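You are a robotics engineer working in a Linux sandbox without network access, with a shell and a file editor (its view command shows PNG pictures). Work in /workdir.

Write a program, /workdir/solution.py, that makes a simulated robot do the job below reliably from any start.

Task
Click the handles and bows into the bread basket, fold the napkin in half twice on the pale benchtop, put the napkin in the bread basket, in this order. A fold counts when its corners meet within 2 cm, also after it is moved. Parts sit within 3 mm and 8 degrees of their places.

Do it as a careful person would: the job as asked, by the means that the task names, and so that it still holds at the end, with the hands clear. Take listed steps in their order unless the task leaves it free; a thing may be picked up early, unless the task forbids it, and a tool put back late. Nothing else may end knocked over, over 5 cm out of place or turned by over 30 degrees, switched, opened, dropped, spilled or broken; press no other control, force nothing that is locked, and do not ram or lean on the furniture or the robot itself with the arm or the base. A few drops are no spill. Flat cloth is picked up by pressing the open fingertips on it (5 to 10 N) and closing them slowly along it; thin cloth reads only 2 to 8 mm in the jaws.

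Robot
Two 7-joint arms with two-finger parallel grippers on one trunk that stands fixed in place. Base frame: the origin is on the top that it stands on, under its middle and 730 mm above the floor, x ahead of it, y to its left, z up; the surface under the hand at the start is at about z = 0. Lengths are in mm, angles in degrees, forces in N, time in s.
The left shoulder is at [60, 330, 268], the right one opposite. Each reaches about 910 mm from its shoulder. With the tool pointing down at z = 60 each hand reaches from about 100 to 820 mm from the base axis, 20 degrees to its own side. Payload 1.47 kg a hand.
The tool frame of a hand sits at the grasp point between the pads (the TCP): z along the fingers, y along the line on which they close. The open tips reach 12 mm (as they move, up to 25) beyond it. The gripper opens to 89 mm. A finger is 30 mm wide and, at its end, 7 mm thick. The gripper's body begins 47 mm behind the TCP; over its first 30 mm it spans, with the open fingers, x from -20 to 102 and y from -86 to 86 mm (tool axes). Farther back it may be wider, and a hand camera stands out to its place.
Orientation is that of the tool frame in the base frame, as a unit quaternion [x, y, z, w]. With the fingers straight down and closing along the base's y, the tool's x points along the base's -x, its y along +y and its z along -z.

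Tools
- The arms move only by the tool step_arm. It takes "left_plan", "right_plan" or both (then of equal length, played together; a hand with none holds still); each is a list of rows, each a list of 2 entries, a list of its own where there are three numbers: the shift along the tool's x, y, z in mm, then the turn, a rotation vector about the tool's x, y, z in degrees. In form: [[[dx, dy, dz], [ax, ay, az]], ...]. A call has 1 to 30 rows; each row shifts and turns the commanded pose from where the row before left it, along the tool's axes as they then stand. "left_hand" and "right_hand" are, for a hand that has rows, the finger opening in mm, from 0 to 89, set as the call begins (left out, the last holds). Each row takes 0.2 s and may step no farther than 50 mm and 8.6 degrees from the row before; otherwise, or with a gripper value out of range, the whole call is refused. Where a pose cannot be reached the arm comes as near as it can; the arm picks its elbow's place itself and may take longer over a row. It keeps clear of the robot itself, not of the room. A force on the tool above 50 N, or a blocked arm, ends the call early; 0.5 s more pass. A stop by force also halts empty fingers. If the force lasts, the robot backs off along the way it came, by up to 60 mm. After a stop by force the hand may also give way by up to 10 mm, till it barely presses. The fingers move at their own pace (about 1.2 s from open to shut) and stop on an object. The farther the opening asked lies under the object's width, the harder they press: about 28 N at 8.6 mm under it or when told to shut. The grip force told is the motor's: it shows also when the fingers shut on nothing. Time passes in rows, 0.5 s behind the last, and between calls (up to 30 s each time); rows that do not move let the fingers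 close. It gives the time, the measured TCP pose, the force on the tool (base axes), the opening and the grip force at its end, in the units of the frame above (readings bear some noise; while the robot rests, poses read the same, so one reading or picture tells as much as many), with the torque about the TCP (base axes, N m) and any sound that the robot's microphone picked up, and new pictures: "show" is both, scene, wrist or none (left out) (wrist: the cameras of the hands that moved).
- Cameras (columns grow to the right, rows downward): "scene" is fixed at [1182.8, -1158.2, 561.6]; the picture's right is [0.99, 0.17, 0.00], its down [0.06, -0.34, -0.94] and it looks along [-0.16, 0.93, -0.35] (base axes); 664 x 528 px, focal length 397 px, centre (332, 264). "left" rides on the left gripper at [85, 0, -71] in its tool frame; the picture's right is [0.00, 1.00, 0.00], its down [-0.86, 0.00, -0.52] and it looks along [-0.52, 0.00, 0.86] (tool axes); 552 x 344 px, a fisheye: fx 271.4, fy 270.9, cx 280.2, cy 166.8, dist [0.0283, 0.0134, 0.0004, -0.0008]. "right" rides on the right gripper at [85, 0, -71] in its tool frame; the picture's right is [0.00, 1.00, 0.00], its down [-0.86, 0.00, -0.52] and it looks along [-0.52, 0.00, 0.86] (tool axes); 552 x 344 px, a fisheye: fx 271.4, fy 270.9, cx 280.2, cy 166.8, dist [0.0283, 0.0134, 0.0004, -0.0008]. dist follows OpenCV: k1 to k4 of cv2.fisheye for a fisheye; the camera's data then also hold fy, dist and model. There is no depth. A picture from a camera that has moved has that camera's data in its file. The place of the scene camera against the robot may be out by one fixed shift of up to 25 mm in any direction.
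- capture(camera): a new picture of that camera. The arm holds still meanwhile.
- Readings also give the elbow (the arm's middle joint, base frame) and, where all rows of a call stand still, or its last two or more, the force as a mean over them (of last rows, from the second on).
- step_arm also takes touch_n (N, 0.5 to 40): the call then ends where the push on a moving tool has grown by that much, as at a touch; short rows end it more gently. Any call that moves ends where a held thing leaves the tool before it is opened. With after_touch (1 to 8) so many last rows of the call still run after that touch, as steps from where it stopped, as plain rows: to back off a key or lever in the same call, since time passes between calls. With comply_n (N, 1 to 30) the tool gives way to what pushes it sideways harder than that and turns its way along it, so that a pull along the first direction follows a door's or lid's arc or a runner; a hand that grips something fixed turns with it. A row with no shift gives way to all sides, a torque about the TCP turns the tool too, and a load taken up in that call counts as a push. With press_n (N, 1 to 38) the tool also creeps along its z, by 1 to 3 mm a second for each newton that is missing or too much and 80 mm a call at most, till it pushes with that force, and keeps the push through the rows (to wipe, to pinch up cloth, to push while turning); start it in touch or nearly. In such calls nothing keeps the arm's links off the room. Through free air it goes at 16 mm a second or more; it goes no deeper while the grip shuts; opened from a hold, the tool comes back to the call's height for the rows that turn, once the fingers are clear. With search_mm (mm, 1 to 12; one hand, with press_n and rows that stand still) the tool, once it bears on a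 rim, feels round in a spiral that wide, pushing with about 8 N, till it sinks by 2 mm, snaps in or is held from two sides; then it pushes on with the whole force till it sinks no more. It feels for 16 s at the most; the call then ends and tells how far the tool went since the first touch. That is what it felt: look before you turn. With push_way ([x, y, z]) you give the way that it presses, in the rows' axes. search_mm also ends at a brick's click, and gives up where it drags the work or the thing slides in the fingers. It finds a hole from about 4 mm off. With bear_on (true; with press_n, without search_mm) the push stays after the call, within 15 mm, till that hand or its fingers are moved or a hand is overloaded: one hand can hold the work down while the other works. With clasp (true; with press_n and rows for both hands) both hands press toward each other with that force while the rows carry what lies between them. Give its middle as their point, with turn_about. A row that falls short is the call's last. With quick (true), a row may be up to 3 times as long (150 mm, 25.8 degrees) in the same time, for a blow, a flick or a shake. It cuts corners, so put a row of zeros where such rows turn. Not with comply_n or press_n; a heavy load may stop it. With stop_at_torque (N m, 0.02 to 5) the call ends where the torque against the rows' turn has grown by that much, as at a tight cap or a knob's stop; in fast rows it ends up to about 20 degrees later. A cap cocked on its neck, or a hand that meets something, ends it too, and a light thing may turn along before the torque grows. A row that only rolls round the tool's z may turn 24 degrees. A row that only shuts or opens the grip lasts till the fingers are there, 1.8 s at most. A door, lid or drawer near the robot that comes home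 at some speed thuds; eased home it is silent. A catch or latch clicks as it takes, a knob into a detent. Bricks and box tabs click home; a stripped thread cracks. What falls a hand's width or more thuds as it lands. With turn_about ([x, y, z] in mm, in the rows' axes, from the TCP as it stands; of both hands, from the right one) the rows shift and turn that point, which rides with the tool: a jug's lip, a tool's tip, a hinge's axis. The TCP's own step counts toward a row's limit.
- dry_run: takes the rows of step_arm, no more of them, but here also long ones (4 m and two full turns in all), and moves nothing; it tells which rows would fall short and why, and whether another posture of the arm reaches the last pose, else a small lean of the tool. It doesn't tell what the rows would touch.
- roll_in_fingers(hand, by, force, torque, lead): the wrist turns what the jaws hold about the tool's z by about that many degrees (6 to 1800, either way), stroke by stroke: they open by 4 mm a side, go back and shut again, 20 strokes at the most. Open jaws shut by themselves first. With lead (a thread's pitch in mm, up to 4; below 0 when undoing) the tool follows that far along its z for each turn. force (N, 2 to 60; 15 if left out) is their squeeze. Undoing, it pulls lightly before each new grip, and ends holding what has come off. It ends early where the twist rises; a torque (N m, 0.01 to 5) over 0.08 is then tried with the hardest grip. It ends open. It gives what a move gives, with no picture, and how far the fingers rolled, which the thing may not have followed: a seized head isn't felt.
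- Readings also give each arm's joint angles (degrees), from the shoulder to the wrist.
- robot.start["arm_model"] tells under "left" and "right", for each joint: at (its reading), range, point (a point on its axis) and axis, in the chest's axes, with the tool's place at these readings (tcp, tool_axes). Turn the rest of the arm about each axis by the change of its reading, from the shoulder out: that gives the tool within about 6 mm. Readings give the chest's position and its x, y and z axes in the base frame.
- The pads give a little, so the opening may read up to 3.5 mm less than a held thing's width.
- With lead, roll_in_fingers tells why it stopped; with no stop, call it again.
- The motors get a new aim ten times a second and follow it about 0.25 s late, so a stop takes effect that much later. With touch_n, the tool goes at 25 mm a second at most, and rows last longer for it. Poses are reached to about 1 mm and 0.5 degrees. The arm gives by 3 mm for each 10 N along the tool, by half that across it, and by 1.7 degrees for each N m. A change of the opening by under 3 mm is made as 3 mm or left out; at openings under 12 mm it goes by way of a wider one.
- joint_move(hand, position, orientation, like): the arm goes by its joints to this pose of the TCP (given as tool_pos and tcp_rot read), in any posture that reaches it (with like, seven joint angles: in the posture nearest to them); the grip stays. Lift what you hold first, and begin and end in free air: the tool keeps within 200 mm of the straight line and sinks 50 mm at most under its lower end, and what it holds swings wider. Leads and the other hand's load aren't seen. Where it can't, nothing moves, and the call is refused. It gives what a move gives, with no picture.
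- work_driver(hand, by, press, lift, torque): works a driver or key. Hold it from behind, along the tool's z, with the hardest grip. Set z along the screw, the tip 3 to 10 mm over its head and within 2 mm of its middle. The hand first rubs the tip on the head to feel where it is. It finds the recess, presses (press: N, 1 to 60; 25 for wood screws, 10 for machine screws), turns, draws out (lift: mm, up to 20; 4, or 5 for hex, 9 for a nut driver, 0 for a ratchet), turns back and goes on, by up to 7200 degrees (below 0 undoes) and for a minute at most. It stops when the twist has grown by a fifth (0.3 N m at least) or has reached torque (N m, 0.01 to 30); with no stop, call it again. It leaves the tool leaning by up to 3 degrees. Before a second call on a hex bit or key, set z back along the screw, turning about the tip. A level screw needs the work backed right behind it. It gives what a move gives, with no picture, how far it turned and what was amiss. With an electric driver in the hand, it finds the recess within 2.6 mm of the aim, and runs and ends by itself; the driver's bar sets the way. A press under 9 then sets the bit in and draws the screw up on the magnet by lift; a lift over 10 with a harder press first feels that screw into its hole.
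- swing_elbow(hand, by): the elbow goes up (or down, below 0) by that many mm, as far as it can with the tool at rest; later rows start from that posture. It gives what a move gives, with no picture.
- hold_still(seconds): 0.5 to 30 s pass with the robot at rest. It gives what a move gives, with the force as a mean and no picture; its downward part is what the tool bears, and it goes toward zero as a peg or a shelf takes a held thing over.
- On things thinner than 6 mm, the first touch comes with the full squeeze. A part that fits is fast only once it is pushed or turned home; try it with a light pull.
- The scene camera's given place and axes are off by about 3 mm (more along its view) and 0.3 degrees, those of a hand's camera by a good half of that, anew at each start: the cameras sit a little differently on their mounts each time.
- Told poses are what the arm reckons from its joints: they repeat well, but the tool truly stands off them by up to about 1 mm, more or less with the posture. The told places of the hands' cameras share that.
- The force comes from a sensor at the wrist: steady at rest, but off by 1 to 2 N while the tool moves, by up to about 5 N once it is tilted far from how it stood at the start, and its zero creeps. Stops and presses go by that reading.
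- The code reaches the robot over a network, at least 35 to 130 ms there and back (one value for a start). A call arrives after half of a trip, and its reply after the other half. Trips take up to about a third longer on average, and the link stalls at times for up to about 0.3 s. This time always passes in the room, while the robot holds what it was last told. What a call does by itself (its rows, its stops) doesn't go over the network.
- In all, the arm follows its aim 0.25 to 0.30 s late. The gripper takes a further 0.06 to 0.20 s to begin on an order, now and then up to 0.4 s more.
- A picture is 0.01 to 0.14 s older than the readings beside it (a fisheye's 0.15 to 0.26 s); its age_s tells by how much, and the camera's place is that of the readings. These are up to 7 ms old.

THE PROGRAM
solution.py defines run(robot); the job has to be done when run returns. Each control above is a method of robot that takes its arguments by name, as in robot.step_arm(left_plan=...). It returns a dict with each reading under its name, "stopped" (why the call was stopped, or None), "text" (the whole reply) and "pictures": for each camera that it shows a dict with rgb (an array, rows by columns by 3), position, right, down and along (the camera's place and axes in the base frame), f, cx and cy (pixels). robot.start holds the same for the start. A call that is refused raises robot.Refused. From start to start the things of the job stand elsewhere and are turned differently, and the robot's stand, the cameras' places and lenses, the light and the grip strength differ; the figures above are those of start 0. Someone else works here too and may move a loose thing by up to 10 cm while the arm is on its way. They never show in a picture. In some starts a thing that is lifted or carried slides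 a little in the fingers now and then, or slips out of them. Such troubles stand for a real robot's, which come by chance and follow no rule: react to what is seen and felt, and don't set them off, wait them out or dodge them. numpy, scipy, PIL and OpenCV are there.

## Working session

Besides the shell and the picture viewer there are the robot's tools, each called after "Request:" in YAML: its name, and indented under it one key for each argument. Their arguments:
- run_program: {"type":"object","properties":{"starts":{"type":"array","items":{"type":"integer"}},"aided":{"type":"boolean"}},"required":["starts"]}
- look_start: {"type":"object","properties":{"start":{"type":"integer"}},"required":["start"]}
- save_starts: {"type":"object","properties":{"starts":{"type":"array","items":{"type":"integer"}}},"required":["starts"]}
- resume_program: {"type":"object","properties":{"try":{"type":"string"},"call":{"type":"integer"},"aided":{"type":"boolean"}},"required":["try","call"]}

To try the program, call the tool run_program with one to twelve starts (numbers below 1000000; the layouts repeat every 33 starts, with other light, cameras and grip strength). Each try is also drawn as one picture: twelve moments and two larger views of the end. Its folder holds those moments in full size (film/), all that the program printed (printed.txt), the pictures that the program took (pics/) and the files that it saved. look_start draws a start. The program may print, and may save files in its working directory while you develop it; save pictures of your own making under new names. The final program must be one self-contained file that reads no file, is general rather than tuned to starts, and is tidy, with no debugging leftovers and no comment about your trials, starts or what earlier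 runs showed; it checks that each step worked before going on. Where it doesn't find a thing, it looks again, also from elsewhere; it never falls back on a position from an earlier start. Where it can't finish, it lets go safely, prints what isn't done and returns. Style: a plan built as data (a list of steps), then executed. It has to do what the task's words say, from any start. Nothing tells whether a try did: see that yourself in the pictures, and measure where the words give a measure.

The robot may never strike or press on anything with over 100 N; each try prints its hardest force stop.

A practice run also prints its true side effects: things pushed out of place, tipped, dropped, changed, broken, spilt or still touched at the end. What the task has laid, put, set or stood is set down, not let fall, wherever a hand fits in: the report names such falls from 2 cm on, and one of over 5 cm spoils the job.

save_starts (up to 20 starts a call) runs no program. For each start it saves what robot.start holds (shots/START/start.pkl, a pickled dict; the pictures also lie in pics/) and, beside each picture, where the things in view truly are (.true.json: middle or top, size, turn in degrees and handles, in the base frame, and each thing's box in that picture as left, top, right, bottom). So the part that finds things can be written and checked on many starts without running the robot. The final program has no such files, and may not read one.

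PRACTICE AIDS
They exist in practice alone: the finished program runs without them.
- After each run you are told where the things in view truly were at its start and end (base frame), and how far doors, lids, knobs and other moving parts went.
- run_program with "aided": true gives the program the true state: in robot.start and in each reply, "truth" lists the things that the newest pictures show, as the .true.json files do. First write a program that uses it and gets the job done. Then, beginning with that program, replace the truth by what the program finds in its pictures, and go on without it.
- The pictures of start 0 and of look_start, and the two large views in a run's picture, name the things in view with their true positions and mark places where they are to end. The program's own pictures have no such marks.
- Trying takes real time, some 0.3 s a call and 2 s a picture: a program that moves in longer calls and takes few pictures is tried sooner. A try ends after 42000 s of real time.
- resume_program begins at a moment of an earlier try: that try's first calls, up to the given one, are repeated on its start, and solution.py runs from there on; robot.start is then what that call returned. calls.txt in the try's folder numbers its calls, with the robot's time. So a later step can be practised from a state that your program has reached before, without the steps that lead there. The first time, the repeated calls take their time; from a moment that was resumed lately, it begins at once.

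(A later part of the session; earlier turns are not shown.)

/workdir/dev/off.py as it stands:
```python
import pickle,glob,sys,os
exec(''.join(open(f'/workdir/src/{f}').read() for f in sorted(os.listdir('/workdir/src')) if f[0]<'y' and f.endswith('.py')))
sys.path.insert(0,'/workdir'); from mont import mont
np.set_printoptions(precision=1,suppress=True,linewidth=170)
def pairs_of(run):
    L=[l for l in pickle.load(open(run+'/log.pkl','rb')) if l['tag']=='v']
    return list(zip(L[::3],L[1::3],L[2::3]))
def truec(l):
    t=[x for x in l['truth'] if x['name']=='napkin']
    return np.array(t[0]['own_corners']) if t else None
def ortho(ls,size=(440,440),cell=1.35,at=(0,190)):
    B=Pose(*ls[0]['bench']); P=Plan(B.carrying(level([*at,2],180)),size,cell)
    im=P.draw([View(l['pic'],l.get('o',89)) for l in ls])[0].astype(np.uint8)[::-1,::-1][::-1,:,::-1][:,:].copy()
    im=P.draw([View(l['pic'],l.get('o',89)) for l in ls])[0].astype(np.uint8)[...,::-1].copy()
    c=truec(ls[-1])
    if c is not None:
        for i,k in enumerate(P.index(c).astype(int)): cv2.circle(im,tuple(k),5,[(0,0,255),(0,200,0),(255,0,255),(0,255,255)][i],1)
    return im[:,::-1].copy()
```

```bash
cd /workdir && cat src/c_arm.py
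```

```text
# ---------------------------------------------------------------- arms

STILL = [[0, 0, 0], [0, 0, 0]]
WIDE = 89                 # the full opening
EMPTY = 0.6               # jaws that read less hold nothing
WRIST = 247               # from the TCP back to the wrist's last bend
TRAVEL_Z = 190            # height of the TCP above which nothing on the bench is in the way
LOW_TRAVEL_Z = 150        # the same where the arm can't get that high
BENCH_DEPTH = 800
WALL_GAP = 90             # what joints keep from the wall behind the bench
CLUTTER = 560, 360        # the depth from which, and the height up to which, they keep off what stands along that wall
SIGHT = 18                # how far the middle of a hand's clear view leans from the fingers' way
PARK_YAW = {"left": -15, "right": 200}      # from the bench's length
DETOURS = [(0, 0), (25, 0), (-25, 0), (0, -20), (50, 0), (-50, 0)]      # of the first two joints, where the straight way isn't free
POST = np.array([[0, 0, 30, 55], [0, 0, 100, 55]] + [[-0.27 * z, 0, 100 + z, 45] for z in range(75, 500, 75)])
HAND = np.array([[0, 0, -110, 42], [0, 45, -65, 25], [0, -45, -65, 25], [78, 0, -80, 38], [0, 0, 0, 25]])


def between(*poses):
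    """The poses with others put in between, so that no step is long."""
    steps = [poses[0]]
    for a, b in zip(poses, poses[1:]):
        spin = turn_of(a.R.T @ b.R)
        count = int(max(norm(b.p - a.p) / 130, norm(spin) / 50)) + 1
        steps += [Pose(a.p + (b.p - a.p) * i / count, a.R @ turn(spin * i / count)) for i in range(1, count)] + [b]
    return steps


def gap(balls, others):
    """The least room between two sets of balls, given as rows of x, y, z and radius."""
    return (norm(balls[:, None, :3] - others[:, :3]) - balls[:, None, 3] - others[:, 3]).min()


def cylinder(radius, *heights):
    return np.array([radius * way(angle) + z * UP for angle in range(0, 360, 30) for z in heights])


def in_a_row(*shifts):
    return [(shift, 0) for shift in shifts]


def tip_depth(opening):
    """How far the fingertips reach beyond the TCP."""
    return float(np.interp(opening, [0, 15, 30, 45, 55, 70, 89], [24.6, 25.4, 25, 23.7, 22.1, 18.9, 12.6]))


@functools.cache
def hand_points(opening):
    """Points on the hand's outside in the tool frame, from the fingertips back to the wrist."""
    half, tip = opening / 2, tip_depth(opening)
    edge = [(15, half, tip), (15, half + 7.5, tip), (15, half + 7.5, tip - 8), (15, half + 8, tip - 16), (15, half + 9, tip - 26),
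            (15, half + 12, tip - 37), (15, half + 19, tip - 46), (15, half + 28, tip - 58),
            (20, 56 + opening / 3, -47), (20, 25, -47), (20, 56 + opening / 3, -80)]
    fingers = [(x * a, y * b, z) for x, y, z in edge for a in (-1, -0.5, 0, 0.5, 1) for b in (-1, 1)]
    camera = [(x, y, z) for x in (45, 60, 75, 90, 102) for y in (-22, 0, 22) for z in (-47, -90)]
    return np.vstack([fingers, camera, cylinder(42, -100, -125, -150, -175, -200)])


class Box(NamedTuple):
    pose: Pose
    half: tuple

    def distance(self, points):
        beyond = np.abs(self.pose.to_own(points)) - self.half
        return norm(np.maximum(beyond, 0)) + np.minimum(beyond.max(-1), 0)


def room(pose, opening, boxes):
    """How far the hand keeps from some boxes."""
    points = pose.to_base(hand_points(opening))
    return min((box.distance(points).min() for box in boxes if apart(box.pose.p, pose.p) < 400), default=np.inf)


class Arm:
    """The readings and the kinematics of one arm."""

    def __init__(self, rig, name, model, chest):
        self.rig, self.name, self.side = rig, name, 1 if name == "left" else -1
        self.parked = self.stays = False      # stays: it holds something where it is while the other arm works
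        self.hang = 0                         # how far what it holds reaches below the fingertips
        self.mount = level([0, 0, 0], 0)      # where its camera truly sits, in the camera's told frame
        self.rest, self.limits = np.radians(model["at"]), np.radians(model["range"])
        self.points, self.axes = chest.to_base(model["point"]), unit(model["axis"]) @ chest.R.T
        self.tool = chest.carrying(Pose(model["tcp"], Rotation.from_matrix(np.transpose(model["tool_axes"])).as_matrix()))
        self.base, self.sense = at_height(self.points[0], 0), np.sign(self.axes[0, 2])

    def read(self, what):
        return self.rig.reply[f"{self.name}_{what}"]

    @property
    def pose(self):
        return Pose(np.array(self.read("tool_pos")), Rotation.from_quat(self.read("tcp_rot")).as_matrix())

    @property
    def opening(self):
        return self.read("opening")

    @property
    def joints(self):
        return np.radians(self.read("joint angles"))

    @property
    def force(self):
        return np.array(self.rig.reply.get(f"{self.name}_mean force") or self.read("ft_force"))

    def chain(self, q):
        """The tool's pose and the joints' points and axes at these joint angles (radians)."""
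        R, t, points, axes = np.eye(3), np.zeros(3), np.empty((7, 3)), np.empty((7, 3))
        for i, vector in enumerate(self.axes * (q - self.rest)[:, None]):
            points[i], axes[i] = R @ self.points[i] + t, R @ self.axes[i]
            R = R @ cv2.Rodrigues(vector)[0]
            t = points[i] - R @ self.points[i]
        return Pose(t, R).carrying(self.tool), points, axes

    def balls(self, q):
        """Balls that stand for the arm, from its foot to its hand."""
        tool, points, _ = self.chain(q)
        shoulder, elbow, wrist = points[1], points[3], points[4]
        centres = [self.base + 40 * UP, self.base + 150 * UP, shoulder, (shoulder + elbow) / 2, elbow,
                   (2 * elbow + wrist) / 3, (elbow + 2 * wrist) / 3, wrist, points[6], *tool.to_base(HAND[:, :3])]
        return np.c_[centres, [78, 78, 100, 125, 110, 55, 55, 55, 55, *HAND[:, 3]]]

    def solve(self, pose, q):
        """The joint angles that lead from q to a pose; None where it is out of reach that way."""
        low, high = self.limits[:, 0] + 0.1, self.limits[:, 1] - 0.1
        low[3] = 0.72
        for _ in range(20):
            tool, points, axes = self.chain(q)
            error = np.r_[pose.p - tool.p, 200 * cv2.Rodrigues(pose.R @ tool.R.T)[0].ravel()]
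            if np.abs(error).max() < 1:
                return q
            ease = np.array([1, 1, 0.3, 1, 1, 1, 1])
            for _ in range(2):
                J = np.vstack([np.cross(axes, tool.p - points).T, 200 * axes.T]) * ease
                step = ease * (J.T @ np.linalg.solve(J @ J.T + 100 * np.eye(6), error))
                ease = ease * ~((q <= low) & (step < 0) | (q >= high) & (step > 0))
            q = np.clip(q + step / max(1, np.abs(step).max() / 0.6), low, high)
        return None

    def seeds(self, pose):
        """Rough postures for a pose, elbow up: the wrist as usual and, close by, turned over."""
        wrist = pose.p - WRIST * pose.R[:, 2] - self.base
        roll = heading(wrist) - heading(pose.R[:, 1]) - 90
        yield np.radians([self.sense * heading(wrist), 5, 0, 105, 0, 65, self.sense * wrap(roll)])
        for side in (1, -1) if norm(wrist[:2]) < 300 else ():
            yield np.radians([self.sense * heading(wrist), -20, 0, 150, 160 * side, -50,
                              self.sense * wrap(roll + 180) + 15 * side])

    def posture(self, *poses):
        """The strain of going through these poses in the easiest posture, and the joint angles at each."""
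        best = np.inf, None
        for q in self.seeds(poses[0]):
            path, stops, least = [], [], 50
            for pose in between(*poses):
                q = self.solve(pose, q)
                least = min(least, -np.inf if q is None else self.rig.leeway(self, q))
                if least < 0:
                    break
                path.append(q)
                stops += [q] * any(pose is given for given in poses)
            else:
                _, lift, swivel, elbow, twist, wrist, roll = np.degrees(path).T
                strain = ((np.minimum(0, lift + 45) / 15) ** 2 + (swivel / 50) ** 2 + ((elbow - 100) / 52) ** 4 + (twist / 100) ** 2
                          + (np.maximum(0, 35 - abs(wrist)) / 15) ** 2 + (roll / 135) ** 4).max() + ((50 - least) / 13) ** 2
                strain += self.rig.flip_cost * (wrist[0] < 0)
                if strain < best[0]:
                    best = strain, stops
        return best

    def strain(self, *poses):
        return self.posture(*poses)[0]

    def above(self, *poses):
        """The pose in free air from which the hand comes down to these poses."""
        overs = [poses[0].lifted_to(max(poses[0].p[2], z)) for z in (TRAVEL_Z + self.hang, TRAVEL_Z, LOW_TRAVEL_Z)]
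        return next((over for over in overs if np.isfinite(self.strain(over, *poses))), overs[-1])

    def easiest(self, p, yaw):
        """The pose at a place with the tips leant outward or inward as far as eases the arm."""
        across = np.cross(unit(at_height(p, 0) - self.base), UP)
        poses = {lean: Pose(p, turn(lean * across) @ pointing(yaw)) for lean in (0, 14, 28, 42, -14, -28)}
        return poses[min(poses, key=lambda lean: self.strain(poses[lean]) + (lean / 25) ** 2)]


class Rig:
    """Moves the two arms and keeps the newest readings."""

    def __init__(self, robot):
        self.robot, self.reply, self.bench = robot, robot.start, None
        self.boxes, self.snapped = [], False      # what stands on the bench; whether a click has been heard
        self.looks, self.vain_looks = [], []      # the targets and headings of this try's looks, and of those of failed tries
        self.flip_cost = 0                        # of turning a wrist over, which takes room from the other hand
        self.losses = []                          # the places under the hands when things left them, the latest first
        chest = Pose(np.array(robot.start["chest position"]), np.transpose(robot.start["chest axes"]))
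        self.arms = [Arm(self, name, robot.start["arm_model"][name], chest) for name in ("left", "right")]

    def other(self, arm):
        return self.arms[1 - self.arms.index(arm)]

    def call(self, control, **args):
        try:
            self.reply = getattr(self.robot, control)(**args)
        except self.robot.Refused as refusal:
            raise Setback(f"{control} was refused: {refusal}") from None
        self.snapped |= "heard: snap" in self.reply["text"]
        if "left the tool" in str(self.reply["stopped"]):
            self.losses[:0] = [at_height(arm.pose.p, 0) for arm in self.arms if not arm.parked]
        return self.reply

    def clearance(self, arm, q):
        """How far a posture keeps from the other arm as that stands."""
        other = self.other(arm)
        return gap(arm.balls(q)[2:], other.balls(other.joints)[2:])

    def leeway(self, arm, q):
        """How far a posture keeps from the other arm's foot; below zero also where it would touch anything else."""
        balls = arm.balls(q)
        _, depth, z = self.bench.to_own(balls[4:, :3]).T
        if depth.max() > BENCH_DEPTH - WALL_GAP or ((depth > CLUTTER[0]) & (z < CLUTTER[1])).any():
            return -1
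        low = balls[4:9][balls[4:9, 2] - balls[4:9, 3] < 110]
        if len(low) and min([(low[:, 2] - low[:, 3]).min()] + [(box.distance(low[:, :3]) - low[:, 3]).min() for box in self.boxes]) < 15:
            return -1
        other = self.other(arm)
        if other.stays and self.clearance(arm, q) < 10:
            return -1
        if gap(balls[4:], POST) < 0 or gap(balls[7:], balls[:3]) < -10:
            return -1
        return gap(balls[4:], balls[:3] + np.r_[other.base - arm.base, 0])

    def strain(self, paths):
        """The strain of taking one arm or both along their poses, in step."""
        total, shapes = 0, []
        for arm, poses in paths.items():
            strain, stops = arm.posture(*poses)
            if stops is None:
                return np.inf
            total += strain
            shapes.append([arm.balls(q) for q in stops])
        least = min(map(gap, *shapes)) if len(shapes) == 2 else np.inf
        return total + (max(0, 25 - least) / 15) ** 2 if least > -5 else np.inf

    def rows(self, paths, stride, swing):
        """The rows that take each arm along its poses, all arms in step."""
        plans = {arm: [] for arm in paths}
        now = {arm: arm.pose for arm in paths}
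        for goals in zip(*paths.values()):
            legs = {arm: (goal.p - now[arm].p, turn_of(now[arm].R.T @ goal.R)) for arm, goal in zip(paths, goals)}
            count = max(int(max(norm(shift) / stride, norm(spin) / swing)) + 1 for shift, spin in legs.values())
            for (arm, (shift, spin)), goal in zip(legs.items(), goals):
                for i in range(count):
                    own = shift @ now[arm].R @ turn(spin * i / count)
                    plans[arm].append([(own / count).tolist(), (spin / count).tolist()])
                now[arm] = goal
        return plans

    def play(self, plans, opening=None, **options):
        """Runs rows; tells why they were stopped, if they were."""
        for first in range(0, max(map(len, plans.values())), 30):
            args = {f"{arm.name}_plan": rows[first:first + 30] for arm, rows in plans.items()}
            if opening is not None:
                args.update({f"{arm.name}_hand": float(opening) for arm in plans})
            for arm in plans:
                arm.parked = False
            if self.call("step_arm", **args, **options)["stopped"]:
                break
        return self.reply["stopped"]

    def glide_all(self, paths, stride=35, swing=8, **options):
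        plans = self.rows(paths, stride, swing)
        return self.play({arm: rows + [STILL] for arm, rows in plans.items()}, **options)

    def glide(self, arm, *poses, **options):
        return self.glide_all({arm: poses}, **options)

    def reach(self, arm, *poses, **options):
        """Glides through free air and makes sure that the tool arrives."""
        stopped = self.glide(arm, *poses, **options)
        if not stopped and norm(arm.pose.p - poses[-1].p) > 1.2:
            stopped = self.glide(arm, poses[-1])
        if stopped or norm(arm.pose.p - poses[-1].p) > 5:
            raise Setback(f"the {arm.name} hand did not get to its place: {stopped or 'out of reach'}")

    def wait(self, arm, rows=1, **options):
        return self.play({arm: [STILL] * rows}, **options)

    def can_glide(self, paths):
        plans = self.rows(paths, 4000, 360)
        text = self.robot.dry_run(**{f"{arm.name}_plan": rows for arm, rows in plans.items()})["text"]
        return "fall short" not in text

    def rise(self, arm):
        """Takes the hand straight up, clear of all that stands on the bench."""
        if arm.pose.p[2] < LOW_TRAVEL_Z - 5:
            self.glide(arm, arm.above(arm.pose))

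    def swing_to(self, arm, pose, *onward):
        """Goes by the joints to a pose in free air, in a posture that suits the onward poses too."""
        stops = arm.posture(pose, *onward)[1]
        if stops is None or self.clearance(arm, stops[0]) < min(-10, self.clearance(arm, arm.joints)):
            raise Setback(f"the {arm.name} hand can't reach {pose.p.round()}")
        self.rise(arm)
        arm.parked = False
        if arm.opening > EMPTY and arm.read("gripper_force") > 5:
            self.swing_in(arm, stops[0])
        for _ in range(6):
            if self.swing(arm, pose, stops[0]) or not any(self.swing(arm, arm.chain(q)[0], q) for q in self.stopovers(arm, stops[0])):
                break
        if norm(arm.pose.p - pose.p) > 10:
            raise Setback(f"the {arm.name} arm finds no way to {pose.p.round()}")

    def swing(self, arm, pose, q):
        """One move by the joints; tells whether the way was free and the robot took it on."""
        if min(self.clearance(arm, step) for step in np.linspace(arm.joints, q, 12)[1:]) < min(-10, self.clearance(arm, arm.joints)):
            return False
        try:
            self.call("joint_move", hand=arm.name, position=pose.p.tolist(),
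                      orientation=Rotation.from_matrix(pose.R).as_quat().tolist(), like=np.degrees(q).tolist())
        except Setback:
            return False
        if self.reply["stopped"]:
            raise Setback(f"the {arm.name} arm was held up: {self.reply['stopped']}")
        return True

    def swing_in(self, arm, goal):
        """Goes part of the way to a goal inside the arc that leads there, so that nothing is carried along the bench's edge."""
        q = min(np.linspace(arm.joints, goal, 9)[2:-2], key=lambda q: self.bench.to_own(arm.chain(q)[0].p)[1])
        tool = arm.chain(q)[0]
        for short in np.array([220, 180, 140]) - self.bench.to_own(tool.p)[1]:
            pose = tool.shifted(short * self.bench.R[:, 1])
            stop = arm.solve(pose, q) if short > 40 and apart(tool.p, arm.pose.p) > 60 else None
            if stop is not None and self.leeway(arm, stop) > 20 and self.swing(arm, pose, stop):
                return

    def stopovers(self, arm, goal):
        """Yields postures, safe to go to, on the way to a goal; first those from which the rest of the way is free too."""
        start = arm.joints
        least = min(0, self.clearance(arm, start), self.clearance(arm, goal) - 1)

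        def free(a, b):
            return np.abs(b - a).max() > 0.2 and all(self.leeway(arm, q) > 0 and arm.chain(q)[0].p[2] > LOW_TRAVEL_Z - 10
                                                     and self.clearance(arm, q) > least for q in np.linspace(a, b, 9)[1:])

        partway = [start + share * (goal - start) * np.isin(range(7), joints)
                   for joints, share in itertools.product(([5], [4, 6], [0, 1, 2, 3], range(7)), (1, 0.5))]
        aside = [q + np.radians(np.pad(detour, (0, 5))) for detour in DETOURS for q in partway]
        yield from (q for q in aside if free(start, q) and free(q, goal))
        yield from (q for q in partway if free(start, q))

    def park(self, arm):
        """Swings the arm out along the bench, away from the work."""
        if not arm.parked and not arm.stays:
            yaw = heading(self.bench.R[:, 0]) + PARK_YAW[arm.name]
            pose = Pose(arm.base + 590 * way(yaw) + 280 * UP, pointing(yaw + 180))
            try:
                self.swing_to(arm, pose)
            except Setback:
                self.draw_apart()
                self.swing_to(arm, pose)
            arm.parked = True

    def draw_apart(self):
        """Glides each free hand a little way up and off the other arm."""
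        for arm in self.arms:
            poses = [arm.pose.shifted(130 * way(yaw) + 50 * UP) for yaw in range(0, 360, 45)]
            ends = [(pose, arm.solve(pose, arm.joints)) for pose in poses if not arm.stays and not arm.parked]
            for _, pose in cheapest((-self.clearance(arm, q), pose) for pose, q in ends if q is not None and self.leeway(arm, q) > 0)[:1]:
                self.rise(arm)
                self.glide(arm, pose.lifted_to(max(pose.p[2], arm.pose.p[2])))

    def travel(self, arm, *poses):
        """Brings the hand over the first of some poses, at a height where it touches nothing."""
        self.park(self.other(arm))
        self.swing_to(arm, arm.above(*poses), *poses)

    def try_travel(self, arm, *poses, onward=()):
        """Travels, if the arm can and then also gets through the poses; tells whether it did."""
        try:
            self.park(self.other(arm))
            stays, self.other(arm).stays = self.other(arm).stays, False
            try:
                self.swing_to(arm, arm.above(*poses), *poses, *onward)
            finally:
                self.other(arm).stays = stays
        except Setback:
            return False
        return self.can_glide({arm: poses})

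    def begin_try(self, again):
        """After a setback, things are looked at from other sides than before."""
        self.looks, self.vain_looks = [], (self.vain_looks + self.looks) * again

    def see(self, arm):
        return View(self.robot.capture(camera=arm.name)["pictures"][arm.name], arm.opening, arm.mount)

    def look(self, target, distance, shifts=((0, 0),), arms=None, yaws=range(0, 360, 30)):
        """Views of a target from the easiest pose, with the camera shifted sideways and ahead by each of some amounts."""
        options = []
        for arm, yaw, slant in itertools.product(arms or self.arms, yaws, (0, 15, 30, 45)):
            R = pointing(yaw, slant - SIGHT)
            eye = target + distance * (np.cos(np.radians(slant)) * UP - np.sin(np.radians(slant)) * way(yaw))
            poses = [Pose(eye - R @ CAMERA.p + aside * R[:, 1] + ahead * way(yaw), R) for aside, ahead in shifts]
            if min(room(pose, 0, self.boxes) for pose in poses) < 20:
                continue
            moving = 0.3 * (arm.parked and not self.other(arm).parked) + norm(turn_of(arm.pose.R.T @ R)) / 600
            stale = sum(apart(p, target) < 40 and abs(wrap(yaw - tried)) < 50 for p, tried in self.vain_looks)
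            options.append((arm.strain(*poses) + (slant / 22) ** 2 + moving + 3 * stale, arm, yaw, poses))
        for _, arm, yaw, poses in cheapest(options)[:6]:
            with contextlib.suppress(Setback):
                self.travel(arm, *poses)
                self.looks.append((target, yaw))
                views = []
                for pose in poses:
                    self.reach(arm, pose, opening=0)
                    views.append(self.see(arm))
                return views
        raise Setback(f"no hand can look at {target.round()}")
```

```bash
cd /workdir && cat dev/mocknap.py; echo ------; cat dev/mockspread.py; echo ------; cat dev/nlog.py; echo ------; cat dev/g5.py; echo -----; cat dev/g6.py
```

```text
import sys,time
exec(open('/workdir/dev/mock.py').read())
class Fake:
    def __init__(s,pose,size): s.pose,s.size=pose,np.array(size,float)
    def rectangle(s,yaw):
        k=round(wrap(yaw-heading(s.pose.R[:,0]))/90); return level(s.pose.p,heading(s.pose.R[:,0])+90*k),(s.size[::-1] if k%2 else s.size)
    def halfway(s,p,yaw): q=s.pose.to_own(p); return s.pose.to_base([0,q[1],0])
    def centre_line_end(s,a,b): return a.p+22*unit(b.p-a.p)+153*s.pose.R[:,1]
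def stage(name,f,m):
    t=time.process_time(); t0=m.s['t']
    try: f(); r='ok'
    except Setback as e: r='SETBACK '+str(e)
    print(f'  {name:8s} {r} cpu {time.process_time()-t:.1f} sim {m.s["t"]-t0:.0f}',end='')
for n in map(int,sys.argv[1:]):
    m,rig,scene=mock(n); B=rig.bench; N=NapkinWork(scene); rig.flip_cost=6; print('layout',n)
    sq=B.carrying(level([0,160,0],0)); N.cloth=Fake(sq,(306,306))
    cs=[Corner(sq.to_base([x,-153,0]),0,0,1) for x in(153,-153)]
    N.hem=tuple(cs); 
    stage('fold1',N.fold_once,m); print()
    N.cloth=Fake(B.carrying(level([8,98,0],0)),(316,160))
    wa=N.ways_across; N.last=[]
    def lw(mid,span,front):
        r=wa(mid,span,front); N.last.append((front.name,[(int(B.to_own(l.p)[0]),round(wrap(heading(l.R[:,0])-scene.yaw))) for p,l in r[:4]])); return r
    N.ways_across=lw
    stage('fold2',N.fold_again,m); print(N.last)
    N.cloth=Fake(level(scene.napkin_at,N.nose),(160,160))
    N.look=lambda *a:None
    stage('basket',N.put_in_basket,m); print([a.name for a in rig.arms if not a.parked],B.to_own(N.cloth.pose.p).round())
------
import sys,time
exec(open('/workdir/dev/mock.py').read()); exec(open('/workdir/dev/nv.py').read().split('\n',1)[1])
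def I(v): return str(np.round(v).astype(int).tolist()).replace(' ','')
def one(run,s,k=0,folded=False,hangs=0):
    m,rig,scene=mock(s%33); N=NapkinWork(scene); N.loose,N.hangs=(scene.yaw-90 if folded else None),hangs; rig.flip_cost=6
    ls=entries(run,s,states(run,s)[k][1]); rig.bench=scene.area=Pose(*ls[0]['bench']); rig.truth=ls[-1]['truth']; c=tc(rig)
    vs=views_of(ls); N.cloth=Cloth(vs,level(c.mean(0)*[1,1,0],scene.yaw)); cs=agreeing(vs,N.cloth.plan.frame); N.hem=front_hem(N.cloth,cs,scene.yaw) if N.cloth.cover>OPEN else None
    out=[]; g=N.pinch
    N.pinch=lambda arm,pose,w:(out.append(arm.name[0]+' '+which(rig,pose.p)),g(arm,pose,w))
    t=time.process_time()
    for move,*a in N.next_moves(cs):
        try: move(*a); out.append(move.__name__); break
        except OutOfReach: out.append('no '+move.__name__)
        except Setback as e: out.append(str(e)); break
    print(s,k,'cover %.2f'%N.cloth.cover,' '.join(f'{which(rig,c.p)}/{c.score:.2f}' for c in cs),N.hem and (round(apart(N.hem[0].p,N.hem[1].p)),is_neat(N.hem),flat_behind(N.cloth,N.hem)),out,'cpu %.1f'%(time.process_time()-t))
if __name__=='__main__':
    for a in eval(sys.argv[1]): one(*a)
------
def gaps(c):
    d=norm(c[:,None]-c); return d[np.triu_indices(4,1)].round().astype(int).tolist()
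def wrapm(obj,name,after=None,before=None):
    f=getattr(obj,name)
    def g(*a,**k):
        if before: before(*a,**k)
        r=f(*a,**k)
        if after: after(r,*a,**k)
        return r
    setattr(obj,name,g)
def ints(x): return str(np.round(x).astype(int).tolist()).replace(' ','')
def napkin_log(N):
    rig=N.rig; G=globals()
    def tru():
        try: c=tc(rig); return f"t{rig.reply['t']:.0f} n{len(LOG)} "+ints(rig.bench.to_own(c))+' d'+ints(gaps(c))
        except IndexError: return 'not in truth'
    wrapm(N,'look',lambda r,*a: print('  NAP',tru(),'area %.2f'%(N.cloth.area/NAPKIN**2),'rect',ints(N.cloth.rectangle(N.scene.yaw)[1])))
    ag=G['agreeing']
    def lag(*a):
        cs=ag(*a); print('   seen',[(which(rig,c.p),round(float(c.score),2)) for c in cs],(h:=front_hem(N.cloth,cs,N.scene.yaw)) and (round(apart(h[0].p,h[1].p)),bool(is_neat(h)),bool(flat_behind(N.cloth,h)))); return cs
    G['agreeing']=lag
    wrapm(N,'gather',lambda r,g,w,to=0: print('   pinch',w,[(a.name[0],which(rig,p.p),ints(rig.bench.to_own(p.p)[:2]),a.opening) for a,p in g.items()]))
    wrapm(N,'take_pair',lambda h,*k,**kw: print('   pair span %.0f'%h.span,list(h.facings.values()),[a.opening for a in rig.arms]))
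    wrapm(N,'hang',lambda *k: print('   hung span %.0f'%apart(N.left.pose.p,N.right.pose.p),[a.opening for a in rig.arms],'t%.0f'%rig.reply['t']))
    for nm in('draw_out','draw_aside','dangle','hang_by_hem','hang_by_pair','hang_on','put_down'): wrapm(N,nm,lambda *k,nm=nm: print('   ==',nm))
    wrapm(N,'let_go',None,lambda arms,*k,**kw: print('   let go',[(a.name[0],a.opening,round(tilt(-a.pose.R[:,2]))) for a in arms]))
    def snap(tag,arm):
        rig.see(arm); print('   '+tag,tru())
    def lay(paths,pause):
        N.carry({arm: path[:pause] for arm, path in paths.items()}, stride=15)
        rig.play({arm: [STILL] * 3 for arm in paths}); snap('hanging',list(paths)[0])
        N.carry({arm: path[pause:] for arm, path in paths.items()}, stride=15); snap('landed',list(paths)[0])
        N.let_go(list(paths))
    N.lay=lay
class TimeUp(Exception): pass
def limit(rig,t):
    call=rig.call
    def c(control,**a):
        if rig.reply['t']>t: raise TimeUp()
        return call(control,**a)
    rig.call=c
def lead(N):
    def both(grips):
        rig=N.rig; A,B=sorted(grips,key=lambda a:rig.bench.to_own(grips[a].p)[1])
        N.gather(grips,40,to=14)
        rig.play({B:[STILL]*4},press_n=7); rig.wait(B,1,opening=0,press_n=7); rig.glide(B,grips[B].lifted_to(44),stride=8)
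        N.gather({A:grips[A]},44); print('   lead',B.opening)
    N.pinch_both_layers=both
def lenient(step):
    def check():
        try: step.check()
        except Setback as e:
            print('  check:',e)
            if 'measures' in str(e) and step.goal.endswith('half') and max(N_.cloth.rectangle(N_.scene.yaw)[1]-[340,195])>0: raise
    return step._replace(check=check)
------
@logged
def run(robot):
    global N_
    rig=Rig(robot); sc=Scene(rig); W=PartsWork(sc); N=N_=NapkinWork(sc); napkin_log(N); TAG[0]='survey'; sc.survey(); TAG[0]='v'
    sc.filled=list(SEATS); sc.racked=[]; sc.mark(); limit(rig,820)
    v=int(round(abs(robot.start['left_tool_pos'][0])*10))%3==0; print('lead' if v else 'both',ints(rig.bench.to_own([a.base for a in rig.arms])))
    if v: lead(N)
    plan=make_plan(sc,W,N)[6:]; plan=plan[:1]+[lenient(s) for s in plan[1:]]
    while not execute(rig,plan) and rig.reply['t']<600: print('AGAIN')
-----
@logged
def run(robot):
    global N_
    rig=Rig(robot); sc=Scene(rig); W=PartsWork(sc); N=N_=NapkinWork(sc); napkin_log(N); plan=make_plan(sc,W,N); LIMIT[0]=900
    try: execute(rig,plan[:6]); report(sc)
    except TimeoutError: print('PARTS TIMEOUT'); W.let_go()
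    print('NAPKIN'); TAG[0]='v'; LIMIT[0]=rig.reply['t']+NAPTIME
    print('LEFT',[s.goal for s in execute(rig,plan[6:])])
NAPTIME=1100
```

```bash
cd /workdir && cat src/e_napsee.py; cat dev/mock.py; cat dev/dbg.py; cat dev/nv.py
```

```text
# ---------------------------------------------------------------- seeing the napkin

NAPKIN = 306              # its side
CHECKS = 32               # of its gingham, along a side
CHECK = NAPKIN / CHECKS


class Corner(NamedTuple):
    p: np.ndarray
    inward: float         # heading of the line that halves it
    parity: int           # neighbouring corners differ in it
    score: float


class Cloth:
    """The napkin's outline and corners, as some views show them."""

    def __init__(self, views, frame, size=(620, 620), cell=1.5):
        self.plan = plan = Plan(frame.lifted_to(2), size, cell)
        rgb, self.seen = plan.draw(views)
        blue = blur(log_ratio(rgb, 2, 0), 0.7)
        dots = np.where(plan.grow(self.seen, -4), blur(blue, 2.5 / cell) - blur(blue, 7 / cell), 0)
        lit = rgb.sum(-1) > 0.22 * np.median(rgb.sum(-1)[self.seen])
        dots = lit & (dots > 0.07) & (blue > np.median(blue[self.seen]) + 0.05) & (log_ratio(rgb, 2, 1) > -0.05)
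        dots &= ~plan.grow(log_ratio(rgb, 0, 1) > np.median(log_ratio(rgb, 0, 1)[self.seen]) + 0.3, 7)
        core = largest(plan.grow(plan.grow(plan.grow(dots, 14), -26), 12))
        if core.sum() * cell ** 2 < 6000:
            raise Setback("the napkin is not in view")
        ring = plan.grow(core, 45) & ~plan.grow(core, 20) & self.seen & lit
        bench, dark = np.median(blue[ring]), np.percentile(blue[core], 88)
        self.tone = np.where(self.seen & lit & plan.grow(core, 25), (blue - bench) / (dark - bench), 0).clip(0, 1.1)
        pale = np.percentile(self.tone[plan.grow(core, -5)], 12)
        mask = largest(plan.grow(plan.grow((self.tone > max(0.55 * pale, 0.07)) | core, -3), 3))
        self.mask = ndimage.binary_fill_holes(plan.grow(plan.grow(mask, 8), -8))
        contour = max(cv2.findContours(self.mask.astype(np.uint8), cv2.RETR_EXTERNAL, cv2.CHAIN_APPROX_NONE)[0], key=len)
        self.outline = plan.place(contour[:, 0])
        self.area = self.mask.sum() * cell ** 2
        self.cover = self.area / NAPKIN ** 2
        self.middle = plan.points[self.mask].mean(0)
        unseen = plan.grow(~np.pad(self.seen[1:-1, 1:-1], 1), 8)
        self.cut = self.outline[self.values(unseen, self.outline) > 0]      # where the views end before the napkin does

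    def values(self, image, points):
        column, row = np.moveaxis(self.plan.index(points), -1, 0)
        return ndimage.map_coordinates(image.astype(float), [row, column], order=1)

    def count_checks(self, start, end):
        """Points along the weave, and a count that goes up by one with each check and is whole on the lines between them."""
        along = np.arange(apart(start, end))
        band = level(start, heading(end - start)).to_base(np.dstack(np.broadcast_arrays(along[:, None], np.arange(-9, 10), 0)))
        tone = self.values(self.tone, band).mean(1)[5:-5]
        wave = (tone - ndimage.gaussian_filter1d(tone, CHECK)) * np.exp(-1j * np.pi * along[5:-5] / CHECK)
        phase = np.unwrap(np.angle(ndimage.gaussian_filter1d(wave, CHECK, mode="constant")))
        return band[:, 9], along / CHECK + np.pad(phase[7:-7], 12, mode="edge") / np.pi + 0.5

    def centre_line_end(self, corner, neighbour):
        """The point of the centre line, by the count of the checks, near the side that leaves a hem at this corner."""
        along = unit(neighbour.p - corner.p)
        depth = np.cross(UP, along) * np.sign(np.cross(along, way(corner.inward))[2])
        rim = self.outline[apart(self.outline, corner.p + NAPKIN / 2 * depth).argmin()]
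        start = corner.p + 22 * along
        points, count = self.count_checks(start, start + 190 * unit(at_height(rim - corner.p, 0)))
        return points[np.abs(count - round(count[0]) - CHECKS / 2).argmin()]

    def halfway(self, point, yaw):
        """The point on the line between checks that halves the napkin along a heading through a point."""
        line = point + np.outer(range(-200, 200), way(yaw))
        points, count = self.count_checks(*line[self.values(self.mask, line) > 0.5][[0, -1]])
        return points[np.abs(count - round(count[[0, -1]].mean())).argmin()]

    def tips(self):
        """The points of the outline that jut out."""
        reach = apart(self.outline, self.middle)
        return self.outline[reach == ndimage.maximum_filter1d(reach, 60, mode="wrap")]

    def rectangle(self, yaw):
        """The pose and size of the tightest rectangle round the napkin, with its x axis near a heading."""
        def extent(angle):
            own = level([0, 0, 0], angle).to_own(self.outline)[:, :2]
            return np.percentile(own, 4, 0), np.percentile(own, 96, 0)

        angle = min(yaw + np.arange(-45, 45, 0.5), key=lambda angle: np.subtract(*extent(angle)).prod())
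        low, high = extent(angle)
        return level(turn([0, 0, angle]) @ at_height((low + high) / 2, 0), angle), high - low

    def pinch_near(self, point):
        """A pinch near a point of the rim, with its ridge along the weave; where there is room, well clear of all hems."""
        for depth in (40, 22):
            inner = self.plan.points[self.plan.grow(self.mask, -depth)]
            if len(inner):
                p = inner[apart(inner, point).argmin()]
                if apart(p, point) < 1.7 * depth:
                    break
        down, across = np.gradient(blur(self.tone, 1))
        near = apart(self.plan.points, p) < 22
        weave = np.degrees(np.angle(((across + 1j * down)[near] ** 4).sum())) / 4 + heading(self.plan.frame.R[:, 0])
        rim = heading(self.outline[apart(self.outline, p).argmin()] - p) + 90
        return Pinch(at_height(p, 0), rim + wrap(weave - rim, 90))

    def corners(self):
        """The places where the outline and the checks look like a corner of the napkin, best first."""
        plan, reach = self.plan, round(30 / self.plan.cell)
        image = (np.sqrt(self.tone) * 0.5 + self.mask * 0.25 + self.tone * 0.25).astype(np.float32)
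        x, y = np.meshgrid(*[np.arange(-reach, reach + 1) * plan.cell] * 2)
        best, kind = np.zeros(image.shape, np.float32), np.zeros(image.shape + (2,), int)
        padded = np.pad(image, reach)
        for angle, phases in itertools.product(range(0, 360, 8), itertools.product((0, 1), (0, 1))):
            sides = [x * way(angle + a)[0] + y * way(angle + a)[1] for a in (-45, 45)]
            a, b = ((side // CHECK + phase + 1) % 2 for side, phase in zip(sides, phases))
            model = blur((0.5 + 0.1 * (a + b) + 0.3 * a * b) * (sides[0] > 0) * (sides[1] > 0), 1.6 / plan.cell)
            weight = np.exp(-(np.hypot(sides[0] - 6, sides[1] - 6) / 21) ** 4).astype(np.float32)
            weight /= weight.sum()
            model = model - (model * weight).sum()
            if phases == (0, 0):
                mean = cv2.matchTemplate(padded, weight, cv2.TM_CCORR)
                spread = np.sqrt(np.maximum(cv2.matchTemplate(padded ** 2, weight, cv2.TM_CCORR) - mean ** 2, 0.01))
            match = cv2.matchTemplate(padded, model * weight, cv2.TM_CCORR) / spread / np.sqrt((model ** 2 * weight).sum())
            kind[match > best] = angle, sum(phases) % 2
            best = np.maximum(best, match)
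        best[~plan.grow(plan.grow(self.seen, -10) & self.mask, 8)] = 0
        peaks = np.argwhere((best == ndimage.maximum_filter(best, 2 * reach + 1)) & (best > 0.7))
        found = [Corner(plan.points[r, c], heading(plan.frame.R[:, 0]) + kind[r, c, 0], kind[r, c, 1], best[r, c]) for r, c in peaks]
        return sorted(found, key=lambda corner: -corner.score)


def meeting(eyes, points):
    """The point nearest to the lines from some eyes through some points, and how far it misses them."""
    across = [np.eye(3) - np.outer(ray, ray) for ray in unit(np.array(points) - eyes)]
    p = np.linalg.solve(sum(across), sum(A @ eye for A, eye in zip(across, eyes)))
    return p, max(norm(A @ (p - eye)) for A, eye in zip(across, eyes))


def cloth_height(views, p):
    """How high the cloth lies at a place: there its checks agree best between the views."""
    patch = Plan(level(at_height(p, 0), 0), (28, 28), 1).points

    def likeness(z):
        images = [log_ratio(view.sample(patch + z * UP), 2, 0).ravel() for view in views if view.shows(patch + z * UP)]
        matches = [unit(a - a.mean()) @ unit(b - b.mean()) for a, b in itertools.combinations(images, 2)]
        return np.mean(matches or [-1])

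    return max(range(-4, 40), key=likeness)


def agreeing(views, frame, size=(620, 620)):
    """The corners that two or more views show at the same place; the cleanest and flattest first."""
    sightings, found = [], []
    for view in views:
        with contextlib.suppress(Setback):
            sightings += [(corner, view.eye.p) for corner in Cloth([view], frame, size).corners()]
    for first, _ in sorted(sightings, key=lambda sighting: -sighting[0].score):
        same = [(corner, eye) for corner, eye in sightings if corner.parity == first.parity
                and corner.score > first.score - 0.05 and abs(wrap(corner.inward - first.inward)) < 20 and apart(corner.p, first.p) < 18]
        if len(same) > 1 and all(apart(first.p, corner.p) > 25 for corner in found):
            corners, eyes = zip(*same)
            p, miss = meeting(np.array(eyes), [corner.p for corner in corners])
            inward = first.inward + np.mean([wrap(corner.inward - first.inward) for corner in corners])
            score = np.mean([corner.score for corner in corners]) - 0.004 * max(0, p[2] - 5)
            if miss < 4 and score > 0.9:
                bulk = cloth_height(views, p + 40 * way(inward))
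                found.append(Corner(at_height(p, 0), inward, first.parity, score - 0.003 * max(0, bulk - 9)))
    return sorted(found, key=lambda corner: -corner.score)


exec(open('/workdir/dev/off.py').read()); exec(open('/workdir/dev/dbg.py').read()); exec(open('/workdir/dev/ts.py').read())
import json,copy
class Mock:
    class Refused(Exception): pass
    def __init__(self,n):
        self.start=pickle.load(open(f'/workdir/shots/{n}/start.pkl','rb'))
        self.T=[];
        for f in sorted(glob.glob(f'/workdir/shots/{n}/**/*.true.json',recursive=True)):
            for t in json.load(open(f))['things']:
                if not any(t['name']==o['name'] and t.get('centre',t.get('top'))==o.get('centre',o.get('top')) for o in self.T): self.T.append(t)
        self.s={k:v for k,v in self.start.items() if k!='pictures'}; self.rig=None; self.grip=2.0; self.calls=0
    def setq(self,arm,q):
        P=arm.chain(q)[0]; self.s[arm.name+'_joint angles']=np.degrees(q).tolist()
    def setp(self,arm,P):
        self.s[arm.name+'_tool_pos']=P.p.tolist(); self.s[arm.name+'_tcp_rot']=Rotation.from_matrix(P.R).as_quat().tolist()
    def out(self): self.s['stopped']=None; self.s['text']=''; self.calls+=1; return dict(self.s)
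    def step_arm(self,**a):
        if a.get('touch_n') and 'left_plan' in a and 'right_plan' in a:
            n=max(0,int((283-apart(*[x.pose.p for x in self.rig.arms]))/10)); a={**a,'left_plan':a['left_plan'][:min(n,2)],'right_plan':a['right_plan'][:min(n,2)]}
        for arm in self.rig.arms:
            P=arm.pose; q=arm.joints
            for sh,sp in a.get(arm.name+'_plan',[]):
                P=Pose(P.to_base(sh),P.R@turn(sp)); q2=arm.solve(P,q)
                if q2 is None: print('   MOCK unreachable',arm.name,self.rig.bench.to_own(P.p).round())
                else: q=q2
            self.setp(arm,P); self.setq(arm,q)
            if arm.name+'_hand' in a: self.s[arm.name+'_opening']=max(a[arm.name+'_hand'],self.grip)
        self.s['t']+=0.5+0.2*max(len(a.get(n+'_plan',[])) for n in('left','right'))
        return self.out()
    def joint_move(self,hand,position,orientation,like):
        arm=[a for a in self.rig.arms if a.name==hand][0]
        self.setp(arm,Pose(np.array(position),Rotation.from_quat(orientation).as_matrix())); self.setq(arm,np.radians(like)); self.s['t']+=2.5; return self.out()
    def dry_run(self,**a): return {'text':''}
    def hold_still(self,**a): return self.out()
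def mock(n):
    m=Mock(n); rig=Rig(m); m.rig=rig; rig.bench=true_bench(m.T); rig.see=lambda arm:None
    return m,rig,TrueScene(rig,m.T)
# ---- dev helpers
import pickle, time
np.set_printoptions(precision=1,suppress=True,linewidth=170)
def extra(l):
    return [x[:200] for x in l['text'].split('\n') if not x.startswith(('left_','right_','t:','chest')) and 'joints allow' not in x and 'stops so far' not in x]
def say(arm,tag=''):
    l=arm.rig.reply
    print(tag,arm.name[0],'t',l['t'],'p',arm.pose.p,'F',arm.force,'o',arm.opening,'g',arm.read('gripper_force'),extra(l) or '')
def true_bench(truth):
    t=[t for t in truth if t['name']=='pale benchtop'][0]
    f=level(t['top'],t['yaw']); return level(f.to_base([0,-400,0]),t['yaw'])
def find(truth,name): return [t for t in truth if t['name']==name]
def true_basket(truth):
    t=[t for t in truth if t['name']=='bread basket' and 'centre' in t][0]
    return level(at_height(t['centre'],0),t['yaw'])
def nap(rig,cam='scene',tag='',quiet=False):
    for c in [cam,'scene','right','left']:
        T=rig.robot.capture(camera=c)['truth']; t=find(T,'napkin')
        if t: break
    t=t[0]; c=np.array(t['own_corners'])
    if not quiet: print('  NAP',tag,rig.bench.to_own(c).round().astype(int).tolist(),'open',t['lies_open'],'top',t['top_z'],'sides',norm(c-np.roll(c,-1,0)).round().astype(int).tolist())
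    return c
def lookdown(rig,target,h=430,arms=None,alone=True):
    best=None
    for arm in arms or rig.arms:
        for y in range(0,360,30):
            R=pointing(y,-31); c=np.array([target[0],target[1],h])+way(y)*h*0.25
            P=Pose(c-R@[85,0,-71],R); s=arm.strain(P)
            if best is None or s<best[0]: best=(s,arm,P)
    rig.travel(best[1],best[2],alone=alone); return best[1]
MODEL={'left': {'at': [27.25, 6.54, 11.41, 88.71, -1.3, 84.89, -141.3], 'range': [[-175.0, 175.0], [-116.0, 118.0], [-175.0, 175.0], [-3.0, 181.0], [-175.0, 175.0], [-95.0, 178.0], [-175.0, 175.0]], 'point': [[60.0, 330.0, 0.0], [60.0, 330.0, 0.0], [89.7, 314.7, 291.1], [130.4, 282.1, 285.3], [403.1, 65.8, 331.9], [403.1, 65.8, 331.9], [462.4, 18.3, 234.9]], 'axis': [[0.0, 0.0, -1.0], [0.4579, 0.889, 0.0], [-0.1012, 0.0521, -0.9935], [0.6235, 0.7815, -0.0225], [-0.7773, 0.6227, 0.0892], [0.6252, 0.7804, 0.0], [0.0001, -0.0001, 1.0]], 'slides': [False, False, False, False, False, False, False], 'tcp': [462.4, 18.3, 85.1], 'tool_axes': [[-1.0, 0.0, 0.0001], [0.0, 1.0, 0.0001], [-0.0001, 0.0001, -1.0]]}, 'right': {'at': [-62.59, -25.86, 42.03, 118.72, 17.11, 81.45, 153.72], 'range': [[-175.0, 175.0], [-116.0, 118.0], [-175.0, 175.0], [-3.0, 181.0], [-175.0, 175.0], [-95.0, 178.0], [-175.0, 175.0]], 'point': [[60.0, -330.0, 0.0], [60.0, -330.0, 0.0], [1.2, -216.5, 263.7], [48.5, -231.5, 280.7], [372.5, -365.2, 303.2], [372.5, -365.2, 303.2], [440.7, -398.8, 206.2]], 'axis': [[0.0, 0.0, 1.0], [0.8878, 0.4603, 0.0], [-0.2008, 0.3873, 0.8998], [0.3821, 0.8767, -0.2921], [0.8876, -0.4362, -0.1482], [0.4409, 0.8975, -0.0011], [0.0, -0.0012, -1.0]], 'slides': [False, False, False, False, False, False, False], 'tcp': [440.7, -399.0, 56.4], 'tool_axes': [[-1.0, -0.0021, 0.0], [-0.0021, 1.0,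 -0.0012], [0.0, -0.0012, -1.0]]}}
def resumed(robot,bench=None):
    robot.start.setdefault('arm_model',MODEL)
    if 'left_tool_pos' not in robot.start:
        r=robot.hold_still(seconds=0.5); r.pop('pictures',None); robot.start.update(r)
    rig=Rig(robot)
    T=sum([robot.capture(camera=c)['truth'] for c in ('scene','left','right')],[]) if bench is None else None
    rig.bench=true_bench(T) if bench is None else level(level(bench[:2]+[0],bench[2]).to_base([0,-400,0]),bench[2])
    return rig
LOG=[]
def hook(rig):
    cap=rig.robot.capture
    def see(arm):
        r=cap(camera=arm.name); rig.truth=r.get('truth'); rig.pic=r['pictures'][arm.name]; return View(rig.pic)
    rig.see=see
def keep(rig,tag,**kw):
    LOG.append(dict(tag=tag,pic=rig.pic,truth=rig.truth,t=rig.reply['t'],bench=tuple(rig.bench),**kw)); pickle.dump(LOG,open('log.pkl','wb'))
def tc(rig,tag=None):
    t=find(rig.truth,'napkin')[0]; c=np.array(t['own_corners'])
    if tag: print('  NAP',tag,rig.bench.to_own(c).round().astype(int).tolist(),t['lies_open'],'top',t['top_z'],'sides',norm(c-np.roll(c,-1,0)).round().astype(int).tolist())
    return c
_call=Rig.call; QUIET=False
def _loud(self,control,**a):
    r=_call(self,control,**a)
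    if r['stopped'] and not (a.get('touch_n') and 'as was asked' in str(r['stopped'])) and 'it sank and bears' not in str(r['stopped']) and not (QUIET and 'left the tool' in r['stopped']): print('   !!',control,r['t'],r['stopped'][:150])
    return r
Rig.call=_loud
def guarded(fn):
    def run(robot):
        try: fn(robot)
        except Exception as e:
            import traceback; print('EXC',repr(e)[:200],[(f.name,f.lineno) for f in traceback.extract_tb(e.__traceback__)[1:]])
    return run
def cs(rig,tag,cam='left'):
    for c in (cam,'scene'):
        r=rig.robot.capture(camera=c); t=find(r['truth'],'napkin')
        if t: break
    c=rig.bench.to_own(np.array(t[0]['own_corners']))
    print(f'  {tag:8s}',str(c.round().astype(int).tolist()).replace(' ',''),'tips',[str(rig.bench.to_own(a.pose.to_base([0,0,25])).round().astype(int).tolist()).replace(' ','')+f'o{a.opening}' for a in rig.arms if not a.parked])
    return c
exec(open('/workdir/dev/off.py').read())
import re,functools
@functools.cache
def logof(run,s): return pickle.load(open(f'/workdir/runs/{run}_start{s}/log.pkl','rb'))
def states(run,s):
    out=[]
    for l in open(f'/workdir/runs/{run}_start{s}/log.txt'):
        if l.startswith('AGAIN'): break
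        m=re.match(r'\s*NAP t(\d+) n(\d+) .* area ([\d.]+)',l)
        if m: out.append((int(m[1]),int(m[2]),float(m[3])))
    return out
def entries(run,s,n):
    L=logof(run,s); ls=[L[n-1]]
    for l in L[n-2::-1][:2]:
        if l['arm']==ls[0]['arm'] and np.abs(l['tool'][1]-ls[0]['tool'][1]).max()<0.03 and ls[0]['t']-l['t']<5: ls.insert(0,l)
        else: break
    return ls
def views_of(ls): return [View(l['pic'],l['o'],Pose(*l['mount'])) for l in ls]
def picture(ls,size=(440,400),cell=1.4,at=(0,180),text='',marks=()):
    B=Pose(*ls[0]['bench']); P=Plan(B.carrying(level([*at,2],0)),size,cell)
    im=P.draw(views_of(ls))[0].astype(np.uint8)[...,::-1].copy(); c=truec(ls[-1])
    if c is not None:
        for i,k in enumerate(P.index(c).astype(int)): cv2.circle(im,tuple(map(int,k)),5,[(0,0,255),(0,200,0),(255,0,255),(0,255,255)][i],1)
    for p in marks: cv2.drawMarker(im,tuple(map(int,P.index(p))),(0,0,0),cv2.MARKER_TILTED_CROSS,8,1)
    im=im[::-1].copy(); cv2.putText(im,text,(3,13),0,0.45,(0,0,255),1); return im
def sheet(ims,cols,name):
    ims=ims+[np.zeros_like(ims[0])]*(-len(ims)%cols)
    cv2.imwrite(f'/workdir/v/{name}.png',np.vstack([np.hstack(ims[i:i+cols]) for i in range(0,len(ims),cols)]))
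def gaps(c):
    d=norm(c[:,None]-c); return d[np.triu_indices(4,1)].round().astype(int).tolist()
```

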